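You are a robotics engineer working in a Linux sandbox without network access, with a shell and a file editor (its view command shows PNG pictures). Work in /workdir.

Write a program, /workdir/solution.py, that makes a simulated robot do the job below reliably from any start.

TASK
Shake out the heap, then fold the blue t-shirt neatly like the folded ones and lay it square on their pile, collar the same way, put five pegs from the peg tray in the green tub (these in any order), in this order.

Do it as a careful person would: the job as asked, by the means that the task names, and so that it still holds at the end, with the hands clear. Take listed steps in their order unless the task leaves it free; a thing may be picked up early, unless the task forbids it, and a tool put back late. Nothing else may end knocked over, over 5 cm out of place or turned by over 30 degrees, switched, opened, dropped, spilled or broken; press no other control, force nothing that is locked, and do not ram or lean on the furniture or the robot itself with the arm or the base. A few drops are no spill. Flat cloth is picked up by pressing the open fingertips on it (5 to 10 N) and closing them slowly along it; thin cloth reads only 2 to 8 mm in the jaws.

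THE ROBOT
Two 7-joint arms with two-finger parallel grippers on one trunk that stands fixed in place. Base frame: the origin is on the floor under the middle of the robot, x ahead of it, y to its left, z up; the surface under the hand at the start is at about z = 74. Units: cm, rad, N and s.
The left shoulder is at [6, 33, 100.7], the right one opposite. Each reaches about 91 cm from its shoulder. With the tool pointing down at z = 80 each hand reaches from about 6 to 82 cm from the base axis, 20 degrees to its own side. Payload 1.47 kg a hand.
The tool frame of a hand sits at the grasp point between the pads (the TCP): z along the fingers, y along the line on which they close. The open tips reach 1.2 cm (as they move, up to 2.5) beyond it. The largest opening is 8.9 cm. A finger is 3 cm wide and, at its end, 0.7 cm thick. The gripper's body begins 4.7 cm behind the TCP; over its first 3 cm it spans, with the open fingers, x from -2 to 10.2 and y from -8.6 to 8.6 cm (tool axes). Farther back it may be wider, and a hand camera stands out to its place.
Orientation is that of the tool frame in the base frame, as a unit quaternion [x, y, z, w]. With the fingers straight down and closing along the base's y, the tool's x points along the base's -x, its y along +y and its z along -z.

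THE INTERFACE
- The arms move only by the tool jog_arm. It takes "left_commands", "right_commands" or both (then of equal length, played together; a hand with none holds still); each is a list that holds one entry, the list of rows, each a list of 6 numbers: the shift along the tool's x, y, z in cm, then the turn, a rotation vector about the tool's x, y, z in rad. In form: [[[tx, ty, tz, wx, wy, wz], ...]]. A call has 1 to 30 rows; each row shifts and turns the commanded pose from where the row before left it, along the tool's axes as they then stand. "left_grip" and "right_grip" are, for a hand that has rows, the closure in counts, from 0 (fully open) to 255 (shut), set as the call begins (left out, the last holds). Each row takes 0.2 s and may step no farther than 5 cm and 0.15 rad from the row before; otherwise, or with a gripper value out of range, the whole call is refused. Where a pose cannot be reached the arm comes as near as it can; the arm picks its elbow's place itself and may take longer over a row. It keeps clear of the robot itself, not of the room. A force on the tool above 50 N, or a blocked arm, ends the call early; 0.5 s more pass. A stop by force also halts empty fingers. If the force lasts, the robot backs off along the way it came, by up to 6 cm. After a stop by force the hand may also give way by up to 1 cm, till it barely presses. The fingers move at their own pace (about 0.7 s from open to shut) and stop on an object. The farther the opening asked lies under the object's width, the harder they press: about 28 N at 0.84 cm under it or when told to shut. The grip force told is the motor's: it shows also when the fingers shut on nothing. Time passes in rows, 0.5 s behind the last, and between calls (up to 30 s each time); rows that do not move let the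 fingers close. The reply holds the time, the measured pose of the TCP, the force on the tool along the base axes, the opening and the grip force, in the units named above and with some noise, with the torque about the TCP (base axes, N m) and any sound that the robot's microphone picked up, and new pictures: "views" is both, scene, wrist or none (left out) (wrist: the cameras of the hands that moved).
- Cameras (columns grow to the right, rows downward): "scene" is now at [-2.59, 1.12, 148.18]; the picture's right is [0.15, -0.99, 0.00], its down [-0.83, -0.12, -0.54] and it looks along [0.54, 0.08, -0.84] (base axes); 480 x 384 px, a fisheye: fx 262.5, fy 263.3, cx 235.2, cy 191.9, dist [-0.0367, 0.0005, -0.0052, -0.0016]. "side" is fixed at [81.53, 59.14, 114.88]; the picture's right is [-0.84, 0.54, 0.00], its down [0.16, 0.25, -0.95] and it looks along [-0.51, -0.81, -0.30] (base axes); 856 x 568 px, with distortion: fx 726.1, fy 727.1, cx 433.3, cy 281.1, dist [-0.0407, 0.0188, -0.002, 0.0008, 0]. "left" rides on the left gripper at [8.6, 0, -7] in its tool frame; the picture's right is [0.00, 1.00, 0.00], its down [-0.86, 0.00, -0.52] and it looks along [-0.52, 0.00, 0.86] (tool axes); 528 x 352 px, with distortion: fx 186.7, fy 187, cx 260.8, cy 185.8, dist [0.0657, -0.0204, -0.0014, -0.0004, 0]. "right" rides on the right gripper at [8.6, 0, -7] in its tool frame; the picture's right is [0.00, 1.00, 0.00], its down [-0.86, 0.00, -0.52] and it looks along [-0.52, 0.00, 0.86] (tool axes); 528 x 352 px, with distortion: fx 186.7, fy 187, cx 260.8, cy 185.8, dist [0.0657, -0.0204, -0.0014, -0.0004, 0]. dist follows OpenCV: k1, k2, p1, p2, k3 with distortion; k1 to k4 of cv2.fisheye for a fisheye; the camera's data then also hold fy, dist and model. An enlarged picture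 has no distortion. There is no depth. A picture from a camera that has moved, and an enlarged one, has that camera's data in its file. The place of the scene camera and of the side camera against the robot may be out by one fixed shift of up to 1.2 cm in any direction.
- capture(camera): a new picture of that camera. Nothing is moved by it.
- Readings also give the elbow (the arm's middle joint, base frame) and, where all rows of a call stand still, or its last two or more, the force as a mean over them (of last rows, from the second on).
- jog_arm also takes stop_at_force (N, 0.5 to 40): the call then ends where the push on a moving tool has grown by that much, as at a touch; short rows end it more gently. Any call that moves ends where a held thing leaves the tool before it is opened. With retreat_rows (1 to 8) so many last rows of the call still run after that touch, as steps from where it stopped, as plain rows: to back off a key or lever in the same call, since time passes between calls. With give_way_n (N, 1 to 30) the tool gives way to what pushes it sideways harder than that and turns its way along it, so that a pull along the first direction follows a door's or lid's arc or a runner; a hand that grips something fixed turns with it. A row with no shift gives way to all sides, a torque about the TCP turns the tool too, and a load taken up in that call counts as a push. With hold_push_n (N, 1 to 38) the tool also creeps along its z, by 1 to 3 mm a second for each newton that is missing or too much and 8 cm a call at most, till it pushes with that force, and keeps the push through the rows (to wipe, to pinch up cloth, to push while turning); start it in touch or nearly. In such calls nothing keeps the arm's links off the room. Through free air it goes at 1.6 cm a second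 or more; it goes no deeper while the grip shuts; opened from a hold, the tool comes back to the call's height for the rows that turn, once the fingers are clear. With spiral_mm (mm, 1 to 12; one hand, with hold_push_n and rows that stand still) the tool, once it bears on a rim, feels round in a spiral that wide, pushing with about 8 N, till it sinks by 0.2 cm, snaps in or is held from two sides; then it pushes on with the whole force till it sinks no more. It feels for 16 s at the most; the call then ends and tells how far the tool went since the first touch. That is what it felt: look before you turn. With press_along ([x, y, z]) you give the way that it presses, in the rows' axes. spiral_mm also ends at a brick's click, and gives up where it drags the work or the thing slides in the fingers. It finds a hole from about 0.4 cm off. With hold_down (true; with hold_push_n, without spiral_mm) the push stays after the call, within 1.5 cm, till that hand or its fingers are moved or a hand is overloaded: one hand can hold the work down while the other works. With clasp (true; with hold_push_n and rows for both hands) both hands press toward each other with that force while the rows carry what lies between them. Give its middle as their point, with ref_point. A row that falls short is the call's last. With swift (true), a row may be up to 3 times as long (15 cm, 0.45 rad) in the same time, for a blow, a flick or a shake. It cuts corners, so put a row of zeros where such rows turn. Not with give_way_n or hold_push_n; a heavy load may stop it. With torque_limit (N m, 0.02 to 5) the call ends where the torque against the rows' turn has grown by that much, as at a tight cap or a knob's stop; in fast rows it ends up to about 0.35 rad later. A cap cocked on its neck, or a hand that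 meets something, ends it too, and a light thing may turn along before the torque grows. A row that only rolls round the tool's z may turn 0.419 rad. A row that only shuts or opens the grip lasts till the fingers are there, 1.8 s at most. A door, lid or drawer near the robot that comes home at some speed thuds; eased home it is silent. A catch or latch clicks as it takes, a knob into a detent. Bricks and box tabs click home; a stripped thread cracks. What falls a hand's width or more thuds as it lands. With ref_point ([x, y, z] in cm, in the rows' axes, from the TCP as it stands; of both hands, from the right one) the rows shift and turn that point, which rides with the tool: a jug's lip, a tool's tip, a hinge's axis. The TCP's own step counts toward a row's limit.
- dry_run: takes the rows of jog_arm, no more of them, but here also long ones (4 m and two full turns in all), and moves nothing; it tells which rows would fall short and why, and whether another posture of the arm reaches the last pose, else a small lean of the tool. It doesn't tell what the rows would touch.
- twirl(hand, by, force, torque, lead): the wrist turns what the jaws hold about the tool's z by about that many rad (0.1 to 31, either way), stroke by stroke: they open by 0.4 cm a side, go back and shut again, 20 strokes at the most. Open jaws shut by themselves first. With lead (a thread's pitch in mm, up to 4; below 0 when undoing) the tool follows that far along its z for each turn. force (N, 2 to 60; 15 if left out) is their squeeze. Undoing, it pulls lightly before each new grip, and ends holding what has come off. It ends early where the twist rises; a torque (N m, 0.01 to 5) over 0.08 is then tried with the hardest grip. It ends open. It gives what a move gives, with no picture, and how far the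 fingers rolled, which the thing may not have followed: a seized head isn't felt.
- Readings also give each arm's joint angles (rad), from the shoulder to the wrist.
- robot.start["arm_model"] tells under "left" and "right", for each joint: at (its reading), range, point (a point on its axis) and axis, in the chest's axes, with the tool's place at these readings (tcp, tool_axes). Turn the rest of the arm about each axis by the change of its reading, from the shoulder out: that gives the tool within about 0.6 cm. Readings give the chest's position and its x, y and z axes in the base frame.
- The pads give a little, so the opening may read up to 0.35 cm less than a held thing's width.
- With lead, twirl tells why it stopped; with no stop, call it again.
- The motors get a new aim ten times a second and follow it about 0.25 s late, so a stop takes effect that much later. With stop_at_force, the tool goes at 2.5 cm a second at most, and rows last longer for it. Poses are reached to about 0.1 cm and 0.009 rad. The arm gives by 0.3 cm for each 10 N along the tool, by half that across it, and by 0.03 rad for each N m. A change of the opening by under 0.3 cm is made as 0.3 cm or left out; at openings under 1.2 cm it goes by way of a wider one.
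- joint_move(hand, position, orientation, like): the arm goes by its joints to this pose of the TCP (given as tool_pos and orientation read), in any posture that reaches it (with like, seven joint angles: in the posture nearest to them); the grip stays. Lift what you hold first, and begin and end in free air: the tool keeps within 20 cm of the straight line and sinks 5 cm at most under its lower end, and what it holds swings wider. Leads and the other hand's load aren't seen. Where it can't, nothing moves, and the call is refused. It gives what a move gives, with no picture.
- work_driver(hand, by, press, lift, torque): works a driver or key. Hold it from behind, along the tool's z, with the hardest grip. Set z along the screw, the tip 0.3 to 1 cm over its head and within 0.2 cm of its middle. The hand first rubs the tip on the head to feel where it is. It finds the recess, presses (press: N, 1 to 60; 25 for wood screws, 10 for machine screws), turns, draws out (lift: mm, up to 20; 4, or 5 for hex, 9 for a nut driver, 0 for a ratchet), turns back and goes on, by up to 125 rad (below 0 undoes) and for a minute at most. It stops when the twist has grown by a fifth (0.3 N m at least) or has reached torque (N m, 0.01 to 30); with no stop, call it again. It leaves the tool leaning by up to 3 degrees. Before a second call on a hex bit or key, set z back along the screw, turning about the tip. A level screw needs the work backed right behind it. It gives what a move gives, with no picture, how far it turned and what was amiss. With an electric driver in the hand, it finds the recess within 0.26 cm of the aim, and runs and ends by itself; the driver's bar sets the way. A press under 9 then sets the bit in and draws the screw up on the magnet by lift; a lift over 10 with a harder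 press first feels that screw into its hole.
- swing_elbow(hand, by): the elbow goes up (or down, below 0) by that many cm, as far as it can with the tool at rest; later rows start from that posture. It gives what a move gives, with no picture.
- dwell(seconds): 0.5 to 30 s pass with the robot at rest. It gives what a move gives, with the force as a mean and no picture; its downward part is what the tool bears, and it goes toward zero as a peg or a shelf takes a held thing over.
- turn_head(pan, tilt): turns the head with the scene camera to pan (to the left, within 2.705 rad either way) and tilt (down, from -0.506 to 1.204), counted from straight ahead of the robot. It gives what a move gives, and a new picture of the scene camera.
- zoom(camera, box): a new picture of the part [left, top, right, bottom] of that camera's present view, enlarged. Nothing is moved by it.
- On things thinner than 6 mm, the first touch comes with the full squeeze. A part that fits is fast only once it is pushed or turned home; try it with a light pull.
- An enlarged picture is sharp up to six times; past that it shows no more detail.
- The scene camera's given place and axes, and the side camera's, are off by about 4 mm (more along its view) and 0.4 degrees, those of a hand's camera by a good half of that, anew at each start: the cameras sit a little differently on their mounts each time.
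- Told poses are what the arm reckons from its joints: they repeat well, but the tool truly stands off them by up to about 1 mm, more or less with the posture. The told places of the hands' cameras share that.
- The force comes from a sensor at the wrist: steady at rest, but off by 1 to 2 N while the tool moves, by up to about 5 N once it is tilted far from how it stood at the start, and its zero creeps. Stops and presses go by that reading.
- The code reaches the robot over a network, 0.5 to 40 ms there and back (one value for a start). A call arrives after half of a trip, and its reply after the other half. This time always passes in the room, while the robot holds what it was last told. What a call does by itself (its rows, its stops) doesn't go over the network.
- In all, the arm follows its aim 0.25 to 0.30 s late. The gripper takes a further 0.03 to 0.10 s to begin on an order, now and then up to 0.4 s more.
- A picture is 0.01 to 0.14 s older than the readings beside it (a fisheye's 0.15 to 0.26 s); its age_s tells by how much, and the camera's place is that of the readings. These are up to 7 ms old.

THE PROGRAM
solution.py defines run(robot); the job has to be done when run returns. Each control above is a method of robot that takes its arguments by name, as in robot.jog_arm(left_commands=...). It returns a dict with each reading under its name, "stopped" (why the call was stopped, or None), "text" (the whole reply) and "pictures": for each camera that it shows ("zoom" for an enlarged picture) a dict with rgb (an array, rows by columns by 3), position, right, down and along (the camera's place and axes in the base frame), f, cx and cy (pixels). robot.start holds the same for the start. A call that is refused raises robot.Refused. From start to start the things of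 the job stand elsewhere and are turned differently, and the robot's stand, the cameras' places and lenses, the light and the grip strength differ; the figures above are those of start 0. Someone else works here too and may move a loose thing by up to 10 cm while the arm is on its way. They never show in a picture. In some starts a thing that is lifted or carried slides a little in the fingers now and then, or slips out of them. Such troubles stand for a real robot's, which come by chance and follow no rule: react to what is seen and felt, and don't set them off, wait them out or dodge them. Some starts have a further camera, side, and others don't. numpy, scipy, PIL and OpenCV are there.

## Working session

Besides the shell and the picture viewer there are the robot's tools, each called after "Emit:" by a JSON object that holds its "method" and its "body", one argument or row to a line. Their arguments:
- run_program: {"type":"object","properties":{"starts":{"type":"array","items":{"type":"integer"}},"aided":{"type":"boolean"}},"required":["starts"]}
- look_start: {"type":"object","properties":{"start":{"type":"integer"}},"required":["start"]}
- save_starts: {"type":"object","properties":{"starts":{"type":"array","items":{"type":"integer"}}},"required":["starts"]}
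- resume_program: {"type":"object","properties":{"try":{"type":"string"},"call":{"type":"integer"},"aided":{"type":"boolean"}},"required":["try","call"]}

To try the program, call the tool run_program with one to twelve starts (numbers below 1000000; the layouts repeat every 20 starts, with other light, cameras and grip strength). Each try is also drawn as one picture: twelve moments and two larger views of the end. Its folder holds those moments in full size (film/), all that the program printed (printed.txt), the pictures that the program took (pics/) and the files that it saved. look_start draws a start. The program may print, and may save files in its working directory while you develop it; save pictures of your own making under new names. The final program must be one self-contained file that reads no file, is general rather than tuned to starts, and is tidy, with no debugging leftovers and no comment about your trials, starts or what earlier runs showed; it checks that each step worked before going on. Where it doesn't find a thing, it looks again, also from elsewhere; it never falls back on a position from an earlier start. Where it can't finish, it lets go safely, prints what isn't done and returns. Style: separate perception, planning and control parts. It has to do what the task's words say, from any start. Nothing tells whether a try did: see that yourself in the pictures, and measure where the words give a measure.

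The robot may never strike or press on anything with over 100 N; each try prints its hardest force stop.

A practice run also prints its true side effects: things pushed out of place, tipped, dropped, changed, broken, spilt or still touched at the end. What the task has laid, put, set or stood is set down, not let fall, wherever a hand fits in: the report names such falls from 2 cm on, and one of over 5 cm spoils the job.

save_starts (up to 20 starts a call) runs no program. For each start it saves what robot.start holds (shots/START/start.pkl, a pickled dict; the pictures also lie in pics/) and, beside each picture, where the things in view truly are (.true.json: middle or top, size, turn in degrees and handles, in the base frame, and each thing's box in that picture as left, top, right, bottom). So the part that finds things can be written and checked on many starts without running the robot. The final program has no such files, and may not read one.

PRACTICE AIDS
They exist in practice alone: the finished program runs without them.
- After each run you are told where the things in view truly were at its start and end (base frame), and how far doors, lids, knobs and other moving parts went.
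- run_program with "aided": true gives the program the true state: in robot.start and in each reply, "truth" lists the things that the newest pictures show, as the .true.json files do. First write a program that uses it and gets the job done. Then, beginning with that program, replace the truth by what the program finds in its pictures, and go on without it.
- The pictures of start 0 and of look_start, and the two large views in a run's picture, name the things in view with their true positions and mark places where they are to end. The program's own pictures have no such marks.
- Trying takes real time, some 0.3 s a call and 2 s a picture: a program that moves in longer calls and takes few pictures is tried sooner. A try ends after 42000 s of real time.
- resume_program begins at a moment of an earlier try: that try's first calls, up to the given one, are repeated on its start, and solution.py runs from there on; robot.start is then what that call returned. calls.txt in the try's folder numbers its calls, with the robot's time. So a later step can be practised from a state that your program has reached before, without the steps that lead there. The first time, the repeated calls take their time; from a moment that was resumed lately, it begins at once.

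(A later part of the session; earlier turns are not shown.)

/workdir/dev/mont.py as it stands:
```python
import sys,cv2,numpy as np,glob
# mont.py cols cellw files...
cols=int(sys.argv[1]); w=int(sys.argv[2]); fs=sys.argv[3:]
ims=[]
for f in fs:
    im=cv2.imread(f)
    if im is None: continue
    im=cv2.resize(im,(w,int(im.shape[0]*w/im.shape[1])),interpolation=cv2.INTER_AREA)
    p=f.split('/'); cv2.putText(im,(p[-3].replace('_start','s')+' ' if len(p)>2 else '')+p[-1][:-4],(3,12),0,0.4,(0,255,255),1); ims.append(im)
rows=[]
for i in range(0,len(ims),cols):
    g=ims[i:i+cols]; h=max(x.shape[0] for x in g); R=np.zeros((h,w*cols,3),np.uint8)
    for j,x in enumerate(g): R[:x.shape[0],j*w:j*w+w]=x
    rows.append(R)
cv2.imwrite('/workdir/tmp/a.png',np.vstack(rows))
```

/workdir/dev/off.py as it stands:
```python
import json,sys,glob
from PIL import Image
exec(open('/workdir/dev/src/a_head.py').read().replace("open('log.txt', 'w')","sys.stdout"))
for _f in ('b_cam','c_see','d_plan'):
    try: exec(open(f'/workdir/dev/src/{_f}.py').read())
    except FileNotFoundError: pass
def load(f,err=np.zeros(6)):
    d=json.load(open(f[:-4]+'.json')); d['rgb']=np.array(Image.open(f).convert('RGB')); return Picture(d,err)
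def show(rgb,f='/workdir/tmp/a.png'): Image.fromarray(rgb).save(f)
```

```bash
cd /workdir && sed -n 392,420p dev/src/f_job.py; cat dev/ed.py; ls runs | tail -20; cat tmp/x1.py; cat tmp/x2.py
```

```text
        log('   right edge', edge)  #DEV
        if not edge or abs(edge[0] + 12 * edge[1] - offset) > 2.2 or abs(edge[1]) > 0.15:
            raise Trouble("the first side did not stay folded")
        flap = self.pinch_flap(cloth, frame, length, "left", width / 2)
        flap.slacken(1)
        self.arms.move(flap.aims(0.8, 0.4), step=2.2)
        self.turn_over(flap, corrections=0)
        self.arms.note('side left')  #DEV
        return frame, edge[0] + 6 * edge[1] - 0.2

    # stacking

    def see_packet(self, frame):
        """The outline and the rectangle of the folded shirt."""
        cloth = self.see(TABLE + 1)
        packet = find_packet(cloth, frame)
        log('   packet', packet, 'collar', packet and find_collar(cloth, frame, 5), 'gap', packet and packet.gap(cloth.points).max())  #DEV
        if not packet or np.any(np.abs(packet.size - self.room.pile.size - [1.5, 0]) > [3, 7]):
            raise Trouble("the shirt is not folded to the size of the pile")
        return cloth, packet

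    def see_tray(self, side):
        """Finds the linen tray again, by its pile and from above the rim on one side."""
        arms, room = self.arms, self.room
        pile = self.see_pile(room.pile, room.top + 1.5 * self.stacked)[0]
        pile = Box(pile.origin, room.pile.yaw + wrap(pile.yaw - room.pile.yaw, np.pi), room.pile.size)
        guess = room.tray.moved(room.pile, pile)
        arms.move({"left": aim(guess.at(6, side * 12), room.top + 24, guess.yaw)})
        room.put_tray(find_rim(arms.capture("left"), guess, side))
def sub(f,a,b):
    s=open(f).read(); assert s.count(a)==1,(f,a,s.count(a)); open(f,'w').write(s.replace(a,b))
def block(f,start,end,new):
    s=open(f).read(); i=s.index(start); j=s.index(end,i) if end else len(s); open(f,'w').write(s[:i]+new+s[j:])
A,B,C,D,E,F=['/workdir/dev/src/'+n+'.py' for n in ('a_head','b_cam','c_see','d_plan','e_ctl','f_job')]
037_start27
037_start28
037_start37
037_start4
037_start6
037_start7
037_start8
037_start9
038_start40
038_start43
038_start44
038_start46
038_start47
038_start48
038_start49
038_start50
038_start54
038_start57
038_start58
038_start59
# top views of the stack from the left wrist camera: run tag starts...
exec(open('/workdir/dev/off.py').read()); exec(open('/workdir/dev/runs.py').read())
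import os
run,tag=sys.argv[1:3]; ims=[]
for k in sys.argv[3:]:
    d=f'/workdir/runs/{run}_start{k}'; T=open(d+'/log.txt').read()
    calls=[l.split() for l in open(d+'/calls.txt')]
    pc=[int(c[0]) for c in calls if len(c)>3 and c[3] in('capture','turn_head','zoom')]
    pics=[f for f in sorted(glob.glob(d+'/pics/*.png')) if not os.path.basename(f).startswith('000')]
    for m in re.finditer(r'\[(\d+) [\d.]+s \d+\] '+tag+' L',T):
        w=int(m[1]); v=nums(re.findall(r'   pile <(.*?)>',T[:m.start()])[-1]); pile=Box(v[:2],np.radians(v[2]),v[3:])
        fs=[f for c,f in zip(pc,pics) if c<w and f.endswith('left.png')][-2:]
        for f in fs:
            P=load(f); g=np.stack(np.meshgrid(np.arange(24,-24,-0.125),np.arange(20,-20,-0.125),indexing='ij'),-1)
            im=np.ascontiguousarray(P.sample(at_height(pile.at(g[...,0],g[...,1]),80.3))); im=(255*(im/255.)**0.6).astype(np.uint8)
            px=lambda u,v:(int((20-v)*8),int((24-u)*8))
            cv2.rectangle(im,px(*pile.size/2),px(*-pile.size/2),(255,0,0),1); cv2.line(im,px(24,0),px(14,0),(255,0,0),1)
            cv2.putText(im,f's{k} {tag}',(3,378),0,0.45,(255,255,0),1); ims.append(im)
sheet(ims,6)
import sys,glob,re,subprocess,os
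# usage: run "tag:offset[:nth],..." width starts...
run,specs,width=sys.argv[1:4]; fs=[]; specs=[s.split(':') for s in specs.split(',')]
for k in sys.argv[4:]:
    d=f'runs/{run}_start{k}'
    calls=[l.split() for l in open(d+'/calls.txt')]
    pc=[int(c[0]) for c in calls if len(c)>3 and c[3] in('capture','turn_head','zoom')]
    pics=[f for f in sorted(glob.glob(d+'/pics/*.png')) if not os.path.basename(f).startswith('000')]
    for s in specs:
        want=[int(m[1]) for m in re.finditer(r'\[(\d+) [\d.]+s \d+\] '+s[0]+' L',open(d+'/log.txt').read())]
        n=int(s[2]) if len(s)>2 else 0
        c=[f for c,f in zip(pc,pics) if want and n<len(want) and c-want[n]==int(s[1])]
        fs.append(c[0] if c else '/workdir/tmp/blank.png')
import cv2,numpy as np; cv2.imwrite('/workdir/tmp/blank.png',np.zeros((10,20,3),np.uint8))
subprocess.run(['python3','dev/mont.py',os.environ.get('COLS',str(len(specs))),width]+fs)
```

```bash
cd /workdir && sed -n 60,82p runs/038_start50/calls.txt | cut -c1-260; grep -n -E "STOPPED|TROUBLE|side right|sleeve out|slid " runs/038_start50/log.txt | cut -c1-300; cat runs/038_start50/printed.txt
```

```text
60 110.3 s jog_arm
61 111.4 s jog_arm
62 112.6 s jog_arm
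63 113.7 s jog_arm
64 114.7 s jog_arm
65 116.3 s jog_arm
66 123.8 s jog_arm
67 125.8 s jog_arm
68 125.8 s zoom
69 128.0 s jog_arm
70 130.0 s jog_arm
71 133.0 s joint_move
72 135.1 s joint_move
73 136.4 s jog_arm
74 138.2 s jog_arm
75 139.5 s jog_arm
76 144.4 s jog_arm
77 145.6 s jog_arm
78 146.7 s jog_arm
79 147.9 s jog_arm
80 149.0 s jog_arm
81 149.8 s jog_arm
82 151.7 s jog_arm
41:   STOPPED jog_arm stopped in row 1 (right hand): the held thing left the tool; the commanded pose is now the measured one
67:[106 195.3s 2956] sleeve out L [ 48.1 -19.3  79.7] 0.64 [0.5 0.8 0. ] R [ 67.7 -11.3  75.5] 0.29 [-0.5 -0.3  0.1] j1j3 [0.6 0.3] [0.2 0.1]
70:[107 199.2s 3028] slid L [ 48.3 -23.7  82.9] 0.64 [0.7 1.  0.6] R [ 68.  -14.6  82.8] 0.29 [-0.7 -0.1  0. ] j1j3 [0.5 0.5] [0.2 0.1]
77:[116 215.8s 3251] side right L [ 42.  48. 102.] 2.35 [-0.1  0.   0.1] R [ 42.  -32.  101.9] 2.35 [0.1 0.  0.3] j1j3 [-0.2 -0.2] [0. 0.]
91:[139 258.5s 3649] slid tray L [28.5 36.3 74.6] 0.48 [ 0.   1.8 -4.4] R [ 42.1 -32.  102. ] 2.35 [0.  0.2 0.3] j1j3 [-0.1  0.1] [0. 0.]
94:[141 277.8s 3688] slid tray L [72.1 29.  74.8] 0.48 [-1.  1. -3.] R [ 42.1 -32.  102. ] 2.35 [0.  0.2 0.3] j1j3 [0.  0.1] [0. 0.]
99:[148 294.6s 3710] slid tray L [41.2 50.2 74.7] 0.44 [ 2.4  1.4 -3.2] R [ 42.1 -32.  102. ] 2.35 [0.  0.2 0.3] j1j3 [-0.1 -0.3] [0. 0.]
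102:[149 299.7s 3720] slid tray L [37.4 39.7 74.9] 0.44 [-0.7  0.5 -4.5] R [ 42.1 -32.  102. ] 2.35 [0.  0.1 0.4] j1j3 [-0.1 -0.1] [0. 0.]
107:[156 313.6s 3739] slid tray L [61.5 39.3 74.7] 0.44 [ 2.7  0.1 -2.7] R [ 42.1 -32.  102. ] 2.35 [-0.1  0.4  0.4] j1j3 [-0.1 -0.1] [0. 0.]
132:[196 381.8s 4585] slid tray L [71.3 39.4 74.9] 0.44 [-2.4  0.7 -5.4] R [ 42.1 -32.  102. ] 2.75 [0.  0.2 0.3] j1j3 [-0.1 -0. ] [0. 0.]
137:[203 396.3s 4785] slid tray L [41.1 50.1 74.7] 0.44 [-0.8 -1.6 -3.6] R [ 42.1 -32.  102. ] 2.75 [-0.1  0.2  0.4] j1j3 [-0.  -0.4] [0. 0.]
140:[204 402.2s 4895] slid tray L [51.2 58.8 74.9] 0.44 [-2.1 -0.9 -4.8] R [ 42.1 -32.  102. ] 2.75 [-0.2  0.3  0.4] j1j3 [-0.2 -0.3] [0. 0.]
145:[212 430.6s 5364] slid tray L [28.7 36.3 75. ] 0.44 [ 0.   1.5 -5.3] R [ 42. -32. 102.] 2.75 [-0.5  0.2  0.2] j1j3 [-0. -0.] [0. 0.]
148:[213 433.2s 5407] slid tray L [31.5 40.4 74.8] 0.44 [-0.9 -1.8 -5.3] R [ 42.1 -32.  102. ] 2.75 [-0.3  0.3  0.1] j1j3 [-0.1 -0.1] [0. 0.]
```

```bash
cd /workdir && sed -n 22,52p runs/038_start50/log.txt | cut -c1-260; ls runs/038_start50/ runs/038_start50/film; ls runs/038_start50/pics | head -60 | tr '\n' ' '
```

```text
[47 79.6s 1041] two-hand hang L [ 45.2  41.3 146. ] 0.55 [-0.4 -2.  -0.8] R [ 45.3 -22.5 146.3] 0.48 [-0.4  1.  -0.5] j1j3 [-0.2 -0. ] [0.1 0.3]
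      hem [[44.9, 41.0, 145.2], [43.4, 14.3, 115.4]] slv [[42.2, -22.7, 145.1], [42.7, 19.1, 99.4]] neck [44.3, -13.8, 115.6] open 0.13 top 148.3
[49 88.4s 1223] laid L [76.2 30.3 79. ] 0.53 [ 0.3  0.1 -0.2] R [ 76.2 -11.6  78.9] 0.48 [-0.1 -0.1 -0.1] j1j3 [0. 0.] [0.2 0.2]
      hem [[75.5, 30.1, 78.5], [52.4, 14.3, 75.7]] slv [[73.0, -11.8, 79.4], [42.0, 20.3, 74.1]] neck [53.4, -13.5, 74.2] open 0.45 top 81.0
   next sleeve keeper left left span 63.66 first True
   pinch [['left', array([43.9, 21.4]), 51.65, 0.0, -0.07]]
[56 100.3s 1479] shut L [44.2 21.3 74.2] 0.48 [ 0.  -0.1  7.3] R [ 76.2 -11.6  79. ] 0.48 [0.1 0.  0.1] j1j3 [0.2 0.1] [0.2 0.2]
      hem [[79.5, 27.6, 75.8], [51.5, 14.7, 75.7]] slv [[73.1, -11.8, 79.5], [42.8, 19.5, 75.0]] neck [53.3, -12.9, 74.3] open 0.46 top 81.1
   span 45.96 pull -0.0 slack 0.8
   span 50.01 pull 0.2 slack 0.8
   span 53.97 pull 0.4 slack 0.8
   span 57.97 pull 0.8 slack 0.8
   span 61.19 pull 2.6 slack 0.8
[65 116.3s 1792] two-hand hang L [ 45.3  39.1 146.3] 0.48 [-0.4 -1.4 -0.8] R [ 45.3 -20.3 146.1] 0.48 [-0.1  0.7 -0.3] j1j3 [ 0.  -0.3] [0.1 0.2]
      hem [[48.7, 32.3, 100.4], [48.9, -13.2, 100.7]] slv [[42.2, -20.5, 145.0], [43.0, 39.1, 145.3]] neck [44.4, 6.4, 130.0] open 0.15 top 149.3
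[67 125.8s 1990] laid L [76.2 30.4 79. ] 0.48 [ 0.1  0.2 -0.1] R [ 76.2 -11.7  79. ] 0.48 [0.  0.  0.2] j1j3 [ 0.1 -0.2] [0.2 0.1]
      hem [[43.1, 32.0, 75.3], [45.6, -13.4, 74.2]] slv [[73.0, -11.9, 79.5], [73.8, 30.4, 79.5]] neck [63.6, 6.0, 74.6] open 0.47 top 81.9
   next HEM keeper None None span 59.39 first False
   pinch [['left', array([45.4, 31.5]), -0.1, 0.0, -0.07], ['right', array([ 45.2, -11.6]), -0.1, 0.0, 0.07]]
   STOPPED jog_arm stopped in row 1 (right hand): the held thing left the tool; the commanded pose is now the measured one
[75 139.5s 2143] shut L [45.7 31.3 74.2] 0.4 [ 0.  -0.3  2.2] R [ 45.4 -11.3  74.1] 0.33 [-0.3  1.2  2. ] j1j3 [ 0.1 -0.1] [0.2 0.2]
      hem [[43.5, 31.5, 75.9], [45.7, -11.3, 74.5]] slv [[75.1, -20.0, 74.9], [75.4, 30.5, 79.2]] neck [63.5, 6.0, 74.6] open 0.47 top 81.1
   span 41.92 pull 0.4 slack 1.0
   span 43.5 pull 2.4 slack 1.0
   span 44.63 pull 5.0 slack 1.0
[82 151.7s 2332] hem hang L [ 45.9  33.1 146.2] 0.4 [-0.4 -2.7 -0.5] R [ 45.8 -11.1 146.1] 0.33 [-0.2  2.  -0.1] j1j3 [ 0.1 -0.1] [0.3 0.3]
      hem [[43.1, 33.2, 146.2], [45.7, -11.3, 146.5]] slv [[46.0, -13.2, 94.8], [44.9, 33.4, 98.2]] neck [48.1, 11.8, 85.2] open 0.11 top 148.8
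[84 159.5s 2456] hem lay L [82.  33.1 87.9] 0.4 [-0.4 -2.3 -0.7] R [ 82.1 -11.2  88.1] 0.33 [ 0.2  1.9 -0.3] j1j3 [ 0. -0.] [0.2 0.2]
      hem [[79.5, 33.2, 88.8], [82.2, -11.3, 88.6]] slv [[43.7, -16.1, 75.2], [46.2, 39.5, 76.9]] neck [33.6, 11.3, 74.2] open 0.7 top 90.9
   collar [34.2 11.3]
   body <[34.2 11.3] -0.1 > width 47.94 shoulders [30.19, 28.56]
runs/038_start50/:
calls.txt
film
film.png
log.txt
pics
printed.txt
solution.py

runs/038_start50/film:
00_0s.png
01_20s.png
02_49s.png
03_76s.png
04_106s.png
05_144s.png
06_176s.png
07_218s.png
08_271s.png
09_339s.png
10_424s.png
11_521s.png
000_left.json 000_left.png 000_right.json 000_right.png 000_scene.json 000_scene.png 000_side.json 000_side.png 004_scene.json 004_scene.png 005_zoom.json 005_zoom.png 014_left.json 014_left.png 015_zoom.json 015_zoom.png 016_zoom.json 016_zoom.png 018_right.json 018_right.png 019_zoom.json 019_zoom.png 021_right.json 021_right.png 024_zoom.json 024_zoom.png 026_zoom.json 026_zoom.png 027_zoom.json 027_zoom.png 038_zoom.json 038_zoom.png 062_zoom.json 062_zoom.png 085_zoom.json 085_zoom.png 105_zoom.json 105_zoom.png 106_zoom.json 106_zoom.png 110_zoom.json 110_zoom.png 112_zoom.json 112_zoom.png 120_zoom.json 120_zoom.png 130_zoom.json 130_zoom.png 132_zoom.json 132_zoom.png 134_zoom.json 134_zoom.png 142_zoom.json 142_zoom.png 159_zoom.json 159_zoom.png 162_left.json 162_left.png 194_left.json 194_left.png 
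```

```bash
cd /workdir && python3 tmp/x1.py 038 released 49 40 44 46 47 48 && grep -E "right edge|packet <|STACK|beyond end" runs/038_start*/log.txt | cut -c1-200
```

```text
runs/038_start40/log.txt:   right edge [8.65, 0.07]
runs/038_start40/log.txt:   packet <[54.8  8.6] -0.0 [36.3 25.2]> collar [36.7  5.6] gap 0.52
runs/038_start40/log.txt:   packet <[54.8  8.6] -0.0 [36.3 25.2]> collar [36.7  5.6] gap 0.5
runs/038_start40/log.txt:      beyond end,left,right [ 0.9  0.6 -0.6]
runs/038_start40/log.txt:      beyond end,left,right [ 0.5  0.6 -0.8]
runs/038_start40/log.txt:   STACK scoop 0.0291 [ 9.6 -1. ] beyond 0.89 height 2.85
runs/038_start43/log.txt:   right edge [10.45, -0.02]
runs/038_start43/log.txt:   packet <[54.9 -1.8] -0.9 [36.7 24.7]> collar [36.5 -3.1] gap 0.91
runs/038_start43/log.txt:   packet <[54.9 -1.7] -1.1 [36.7 24.8]> collar [36.5 -3.1] gap 0.94
runs/038_start43/log.txt:      beyond end,left,right [ 1.4 -0.1  0.1]
runs/038_start43/log.txt:      beyond end,left,right [ 0.4 -0.1 -0.1]
runs/038_start43/log.txt:   STACK scoop 0.0287 [ 9.3 -0.5] beyond 1.36 height 3.15
runs/038_start44/log.txt:   right edge [9.8, -0.03]
runs/038_start44/log.txt:   packet <[56.5  9.5] -0.0 [37.4 21.4]> collar [37.9  8.5] gap 1.33
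runs/038_start44/log.txt:   packet <[56.5  9.4] -0.0 [37.4 21.4]> collar [37.9  8.4] gap 1.4
runs/038_start44/log.txt:      beyond end,left,right [1.  0.7 0.5]
runs/038_start44/log.txt:      beyond end,left,right [0.3 0.7 0. ]
runs/038_start44/log.txt:   STACK scoop 0.0297 [9.1 1.5] beyond 1.01 height 3.9
runs/038_start46/log.txt:   right edge [10.6, 0.03]
runs/038_start46/log.txt:   packet <[51.6  2.5] 2.3 [36.7 22.5]> collar [33.3  1.2] gap 1.28
runs/038_start46/log.txt:   packet <[51.6  2.5] 2.2 [36.7 22.5]> collar [33.3  1.2] gap 1.33
runs/038_start46/log.txt:      beyond end,left,right [ 0.7 -0.2  0.2]
runs/038_start46/log.txt:      beyond end,left,right [1.2 0.1 0.1]
runs/038_start46/log.txt:   STACK scoop 0.0360 [9.9 0. ] beyond 1.19 height 2.7
runs/038_start47/log.txt:   right edge [9.14, 0.02]
runs/038_start47/log.txt:   packet <[50.7  2.5] 0.8 [36.6 24.9]> collar [32.4 -0.9] gap 1.11
runs/038_start47/log.txt:   packet <[50.7  2.5] 1.0 [36.6 24.9]> collar [32.4 -0.8] gap 1.14
runs/038_start47/log.txt:      beyond end,left,right [ 0.9 -0.1  0.2]
runs/038_start47/log.txt:      beyond end,left,right [ 0.7  0.2 -0.3]
runs/038_start47/log.txt:   STACK scoop 0.0320 [8.6 0.5] beyond 0.86 height 2.55
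runs/038_start48/log.txt:   right edge [9.7, 0.07]
runs/038_start48/log.txt:   packet <[57.   7.4] -1.7 [36.2 26. ]> collar [38.9  4.9] gap 0.88
runs/038_start48/log.txt:   packet <[57.   7.4] -1.7 [36.2 26. ]> collar [38.8  4.8] gap 0.92
runs/038_start48/log.txt:      beyond end,left,right [0.8 0.2 0.8]
runs/038_start48/log.txt:      beyond end,left,right [-0.2  0.   0.7]
runs/038_start48/log.txt:   STACK scoop 0.0320 [ 9.4 -0.5] beyond 0.79 height 3.0
runs/038_start49/log.txt:   right edge [9.9, 0.07]
runs/038_start49/log.txt:   packet <[52.3  8.6] -7.4 [36.6 25.7]> collar [33.9  8.3] gap 1.6
runs/038_start49/log.txt:   packet <[52.3  8.6] -7.4 [36.6 25.8]> collar [33.9  8.3] gap 1.6
runs/038_start49/log.txt:      beyond end,left,right [ 0.4 -0.9  0.7]
runs/038_start49/log.txt:      beyond end,left,right [ 0.5 -0.9  2.4]
runs/038_start49/log.txt:   STACK scoop 0.0313 [9.8 0. ] beyond 2.38 height 3.45
runs/038_start50/log.txt:   right edge [8.78, 0.04]
runs/038_start50/log.txt:   packet <[53.2  5.2] 1.0 [36.4 25.1]> collar [35.1  2.8] gap 1.0
runs/038_start50/log.txt:   packet <[53.2  5.3] 0.7 [36.4 25.2]> collar [35.1  2.7] gap 1.13
runs/038_start50/log.txt:      beyond end,left,right [ 1.6  0.6 -0.1]
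runs/038_start50/log.txt:      beyond end,left,right [-0.3  0.6 -0.2]
runs/038_start50/log.txt:   STACK scoop 0.0360 [ 8.7 -0.5] beyond 1.59 height 3.3
runs/038_start54/log.txt:   right edge [9.34, 0.04]
runs/038_start54/log.txt:   packet <[53.   8.3] 0.3 [35.7 25.6]> collar [35.3  5.6] gap 1.31
runs/038_start54/log.txt:   packet <[53.1  8.3] 0.3 [35.7 25.6]> collar [35.3  5.7] gap 1.22
runs/038_start54/log.txt:      beyond end,left,right [0.4 0.7 0. ]
runs/038_start54/log.txt:      beyond end,left,right [ 0.5  0.6 -0. ]
runs/038_start54/log.txt:   STACK scoop 0.0343 [ 9.5 -1. ] beyond 0.72 height 2.85
runs/038_start57/log.txt:   right edge [10.1, 0.06]
runs/038_start57/log.txt:   packet <[54.  10.6] -4.1 [36.3 28.1]> collar [35.8  8.6] gap 1.51
runs/038_start57/log.txt:   packet <[53.9 10.6] -4.2 [36.2 28.1]> collar [35.7  8.5] gap 1.52
runs/038_start57/log.txt:      beyond end,left,right [ 0.7 -0.2  0.7]
runs/038_start57/log.txt:      beyond end,left,right [ 0.5 -0.3  0.7]
runs/038_start57/log.txt:   STACK scoop 0.0310 [ 9.8 -1. ] beyond 0.73 height 2.55
runs/038_start58/log.txt:   right edge [11.49, 0.03]
runs/038_start58/log.txt:   packet <[51.3  9. ] 1.1 [36.9 27.3]> collar [33.   6.9] gap 0.77
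runs/038_start58/log.txt:   packet <[51.3  9. ] 1.1 [36.8 27.3]> collar [33.   6.7] gap 0.77
runs/038_start58/log.txt:      beyond end,left,right [1.3 0.6 0.9]
runs/038_start58/log.txt:      beyond end,left,right [1.  0.9 0.9]
runs/038_start58/log.txt:   STACK scoop 0.0364 [ 9.4 -2. ] beyond 1.26 height 2.85
runs/038_start59/log.txt:   right edge [9.76, 0.05]
runs/038_start59/log.txt:   packet <[52.4  8.4] -2.4 [36.8 25.2]> collar [33.9  5.9] gap 1.11
runs/038_start59/log.txt:   packet <[52.4  8.4] -2.7 [36.7 25.2]> collar [34.  6.] gap 1.15
runs/038_start59/log.txt:      beyond end,left,right [0.6 0.1 0.2]
runs/038_start59/log.txt:      beyond end,left,right [0.3 0.3 0.1]
runs/038_start59/log.txt:   STACK scoop 0.0286 [9.3 0.5] beyond 0.57 height 2.85
```

View /workdir/tmp/a.png

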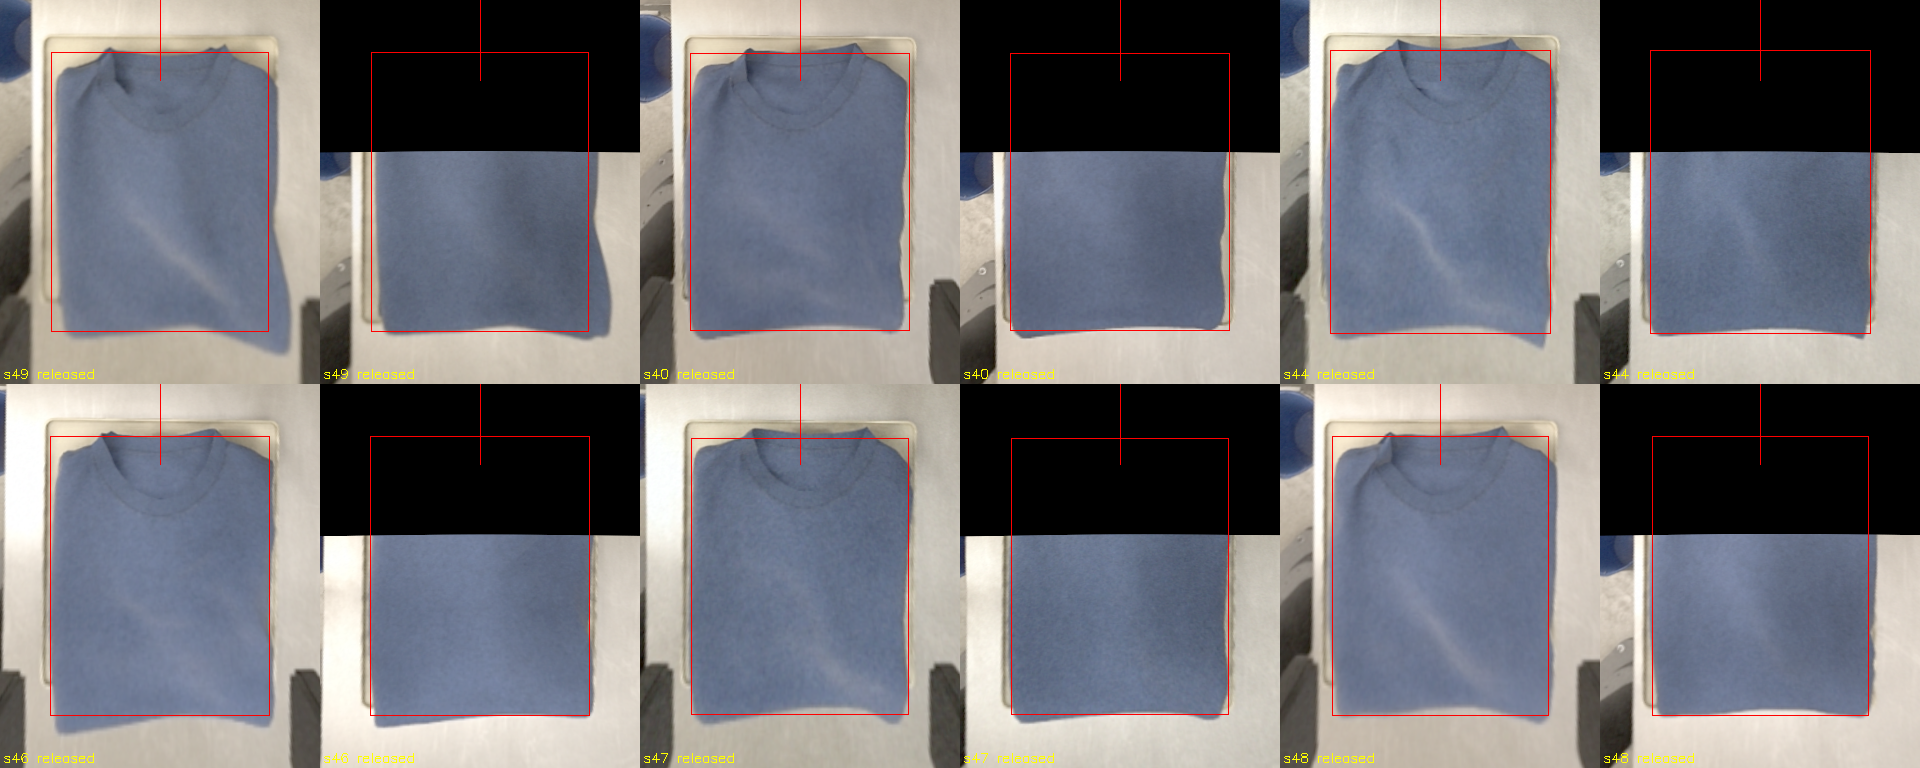

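```bash
cd /workdir && sed -n '/side left/,/released/p' runs/038_start49/log.txt | grep -v "hem \[\[" | cut -c1-230 | head -50; COLS=4 python3 tmp/x2.py 038 "side left:1,packet hang:1,above:1,turning:1,put:1,put:2,released:0,released:1" 480 49 57
```

```text
[113 210.2s 3088] side left L [ 42.  48. 102.] 2.37 [ 0.2 -0.2  0.1] R [ 42.1 -32.  101.9] 2.37 [ 0.5 -0.1  0.5] j1j3 [-0.2 -0.2] [0. 0.]
   packet <[52.3  8.6] -7.4 [36.6 25.7]> collar [33.9  8.3] gap 1.6
   pile <[50.5 62.8] -6.8 [34.5 27.3]> tray <[50.5 62.8] -6.8 [36.5 33.8]>
[121 220.7s 3101] rim L [34.6 47.8 74.5] 0.48 [0.7 2.2 0.8] R [ 42.1 -32.1 101.9] 2.37 [ 0.4 -0.2  0.3] j1j3 [-0.4 -0.1] [0. 0.]
[122 224.4s 3109] slid tray L [30.9 40.7 74.9] 0.48 [ 1.7  0.6 -4.7] R [ 42.1 -32.  101.9] 2.37 [ 0.4 -0.1  0.1] j1j3 [-0.3  0. ] [0. 0.]
   torque [-0.1, -0.09, -0.31] True None
[124 242.6s 3152] slid tray L [72.2 33.4 74.9] 0.48 [-1.2  0.2 -1.8] R [ 42.1 -32.1 101.9] 2.37 [0.3 0.  0.3] j1j3 [-0.   0.1] [0. 0.]
   torque [-0.13, 0.13, -0.78] True None
[130 251.1s 3162] rim L [51.6 63.2 74.7] 0.48 [ 2.4 -2.3  1.3] R [ 42.1 -32.  101.9] 2.37 [0.5 0.2 0.4] j1j3 [-0.4 -0.3] [0. 0.]
[131 257.3s 3175] slid tray L [41.2 54.3 74.8] 0.44 [ 3.7  2.8 -0.7] R [ 42.1 -32.  101.9] 2.37 [ 0.4 -0.1  0.4] j1j3 [-0.2 -0.4] [0. 0.]
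   torque [0.2, 0.04, 0.34] True None
[132 262.7s 3188] slid tray L [37.5 42.7 74.8] 0.41 [ 0.5  2.8 -0.1] R [ 42.1 -32.  101.9] 2.37 [0.2 0.1 0.3] j1j3 [-0.1 -0.2] [0. 0.]
   torque [-0.1, 0.08, 0.01] True None
[138 272.8s 3198] rim L [71.2 42.7 74.5] 0.44 [-3.  -0.4  0.9] R [ 42.1 -32.  101.9] 2.37 [0.5 0.1 0.4] j1j3 [-0.1 -0.1] [0. 0.]
[139 277.0s 3208] slid tray L [62.1 42.7 74.9] 0.48 [ 2.9  0.2 -5.1] R [ 42.1 -32.  101.9] 2.37 [ 0.6 -0.1  0.3] j1j3 [-0.1 -0.1] [0. 0.]
   torque [-0.05, -0.14, -0.06] True None
   pile <[45.8 43.5] 90.0 [34.9 27.2]> tray <[45.2 43.5] 90.0 [36.5 33.8]>
   packet <[52.3  8.6] -7.4 [36.6 25.8]> collar [33.9  8.3] gap 1.6
   pinch [['left', array([43.9, -1.7]), -7.43, 0.0, 0.07], ['right', array([66.1, -4.2]), -7.43, 0.0, 0.07]]
[151 299.4s 3385] shut L [44.1 -1.9 74.8] 1.04 [1.4 0.  6.8] R [66.2 -4.  74.7] 0.81 [-0.5  0.1  6.8] j1j3 [0.4 0.4] [0.3 0.2]
[152 305.9s 3556] packet hang L [ 42.2  23.7 119.7] 1.0 [ 0.5 -0.6 -0.9] R [ 54.2   5.  119.3] 0.78 [ 0.1 -0.2  0.4] j1j3 [0.1 0.1] [0.6 0.1]
[156 310.6s 3656] above L [ 49.6  50.8 123.5] 0.96 [ 0.3 -2.8 -0.7] R [ 49.5  28.7 123.1] 0.78 [0.7 1.7 0.1] j1j3 [-0.2 -0.2] [0.9 0.1]
   neck 10.13 end 10.25 {'left': array([-7. , -0.2]), 'right': array([15.3,  0.2])}
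[159 314.8s 3773] turning L [ 30.5  50.9 104.5] 0.96 [ 0.2 -0.4 -0.7] R [ 30.7  28.4 104.2] 0.78 [0.2 0.2 0. ] j1j3 [-0.3 -0.3] [1.1 0.2]
[162 320.4s 3909] put L [56.2 50.9 80.6] 0.96 [ 0.3 -0.6 -0.2] R [55.9 28.7 80.5] 0.78 [-0.4 -0.2  1.7] j1j3 [-0.1 -0.2] [0.9 0. ]
      beyond end,left,right [ 0.4 -0.9  0.7]
      beyond end,left,right [ 0.5 -0.9  2.4]
   STACK scoop 0.0313 [9.8 0. ] beyond 2.38 height 3.45
[173 335.1s 3981] released L [ 45.8  32.6 105.3] 8.03 [ 0.7  0.1 -0.1] R [ 42. -32. 102.] 2.77 [ 0.5 -0.3  0.6] j1j3 [-0.  0.] [0. 0.]
```

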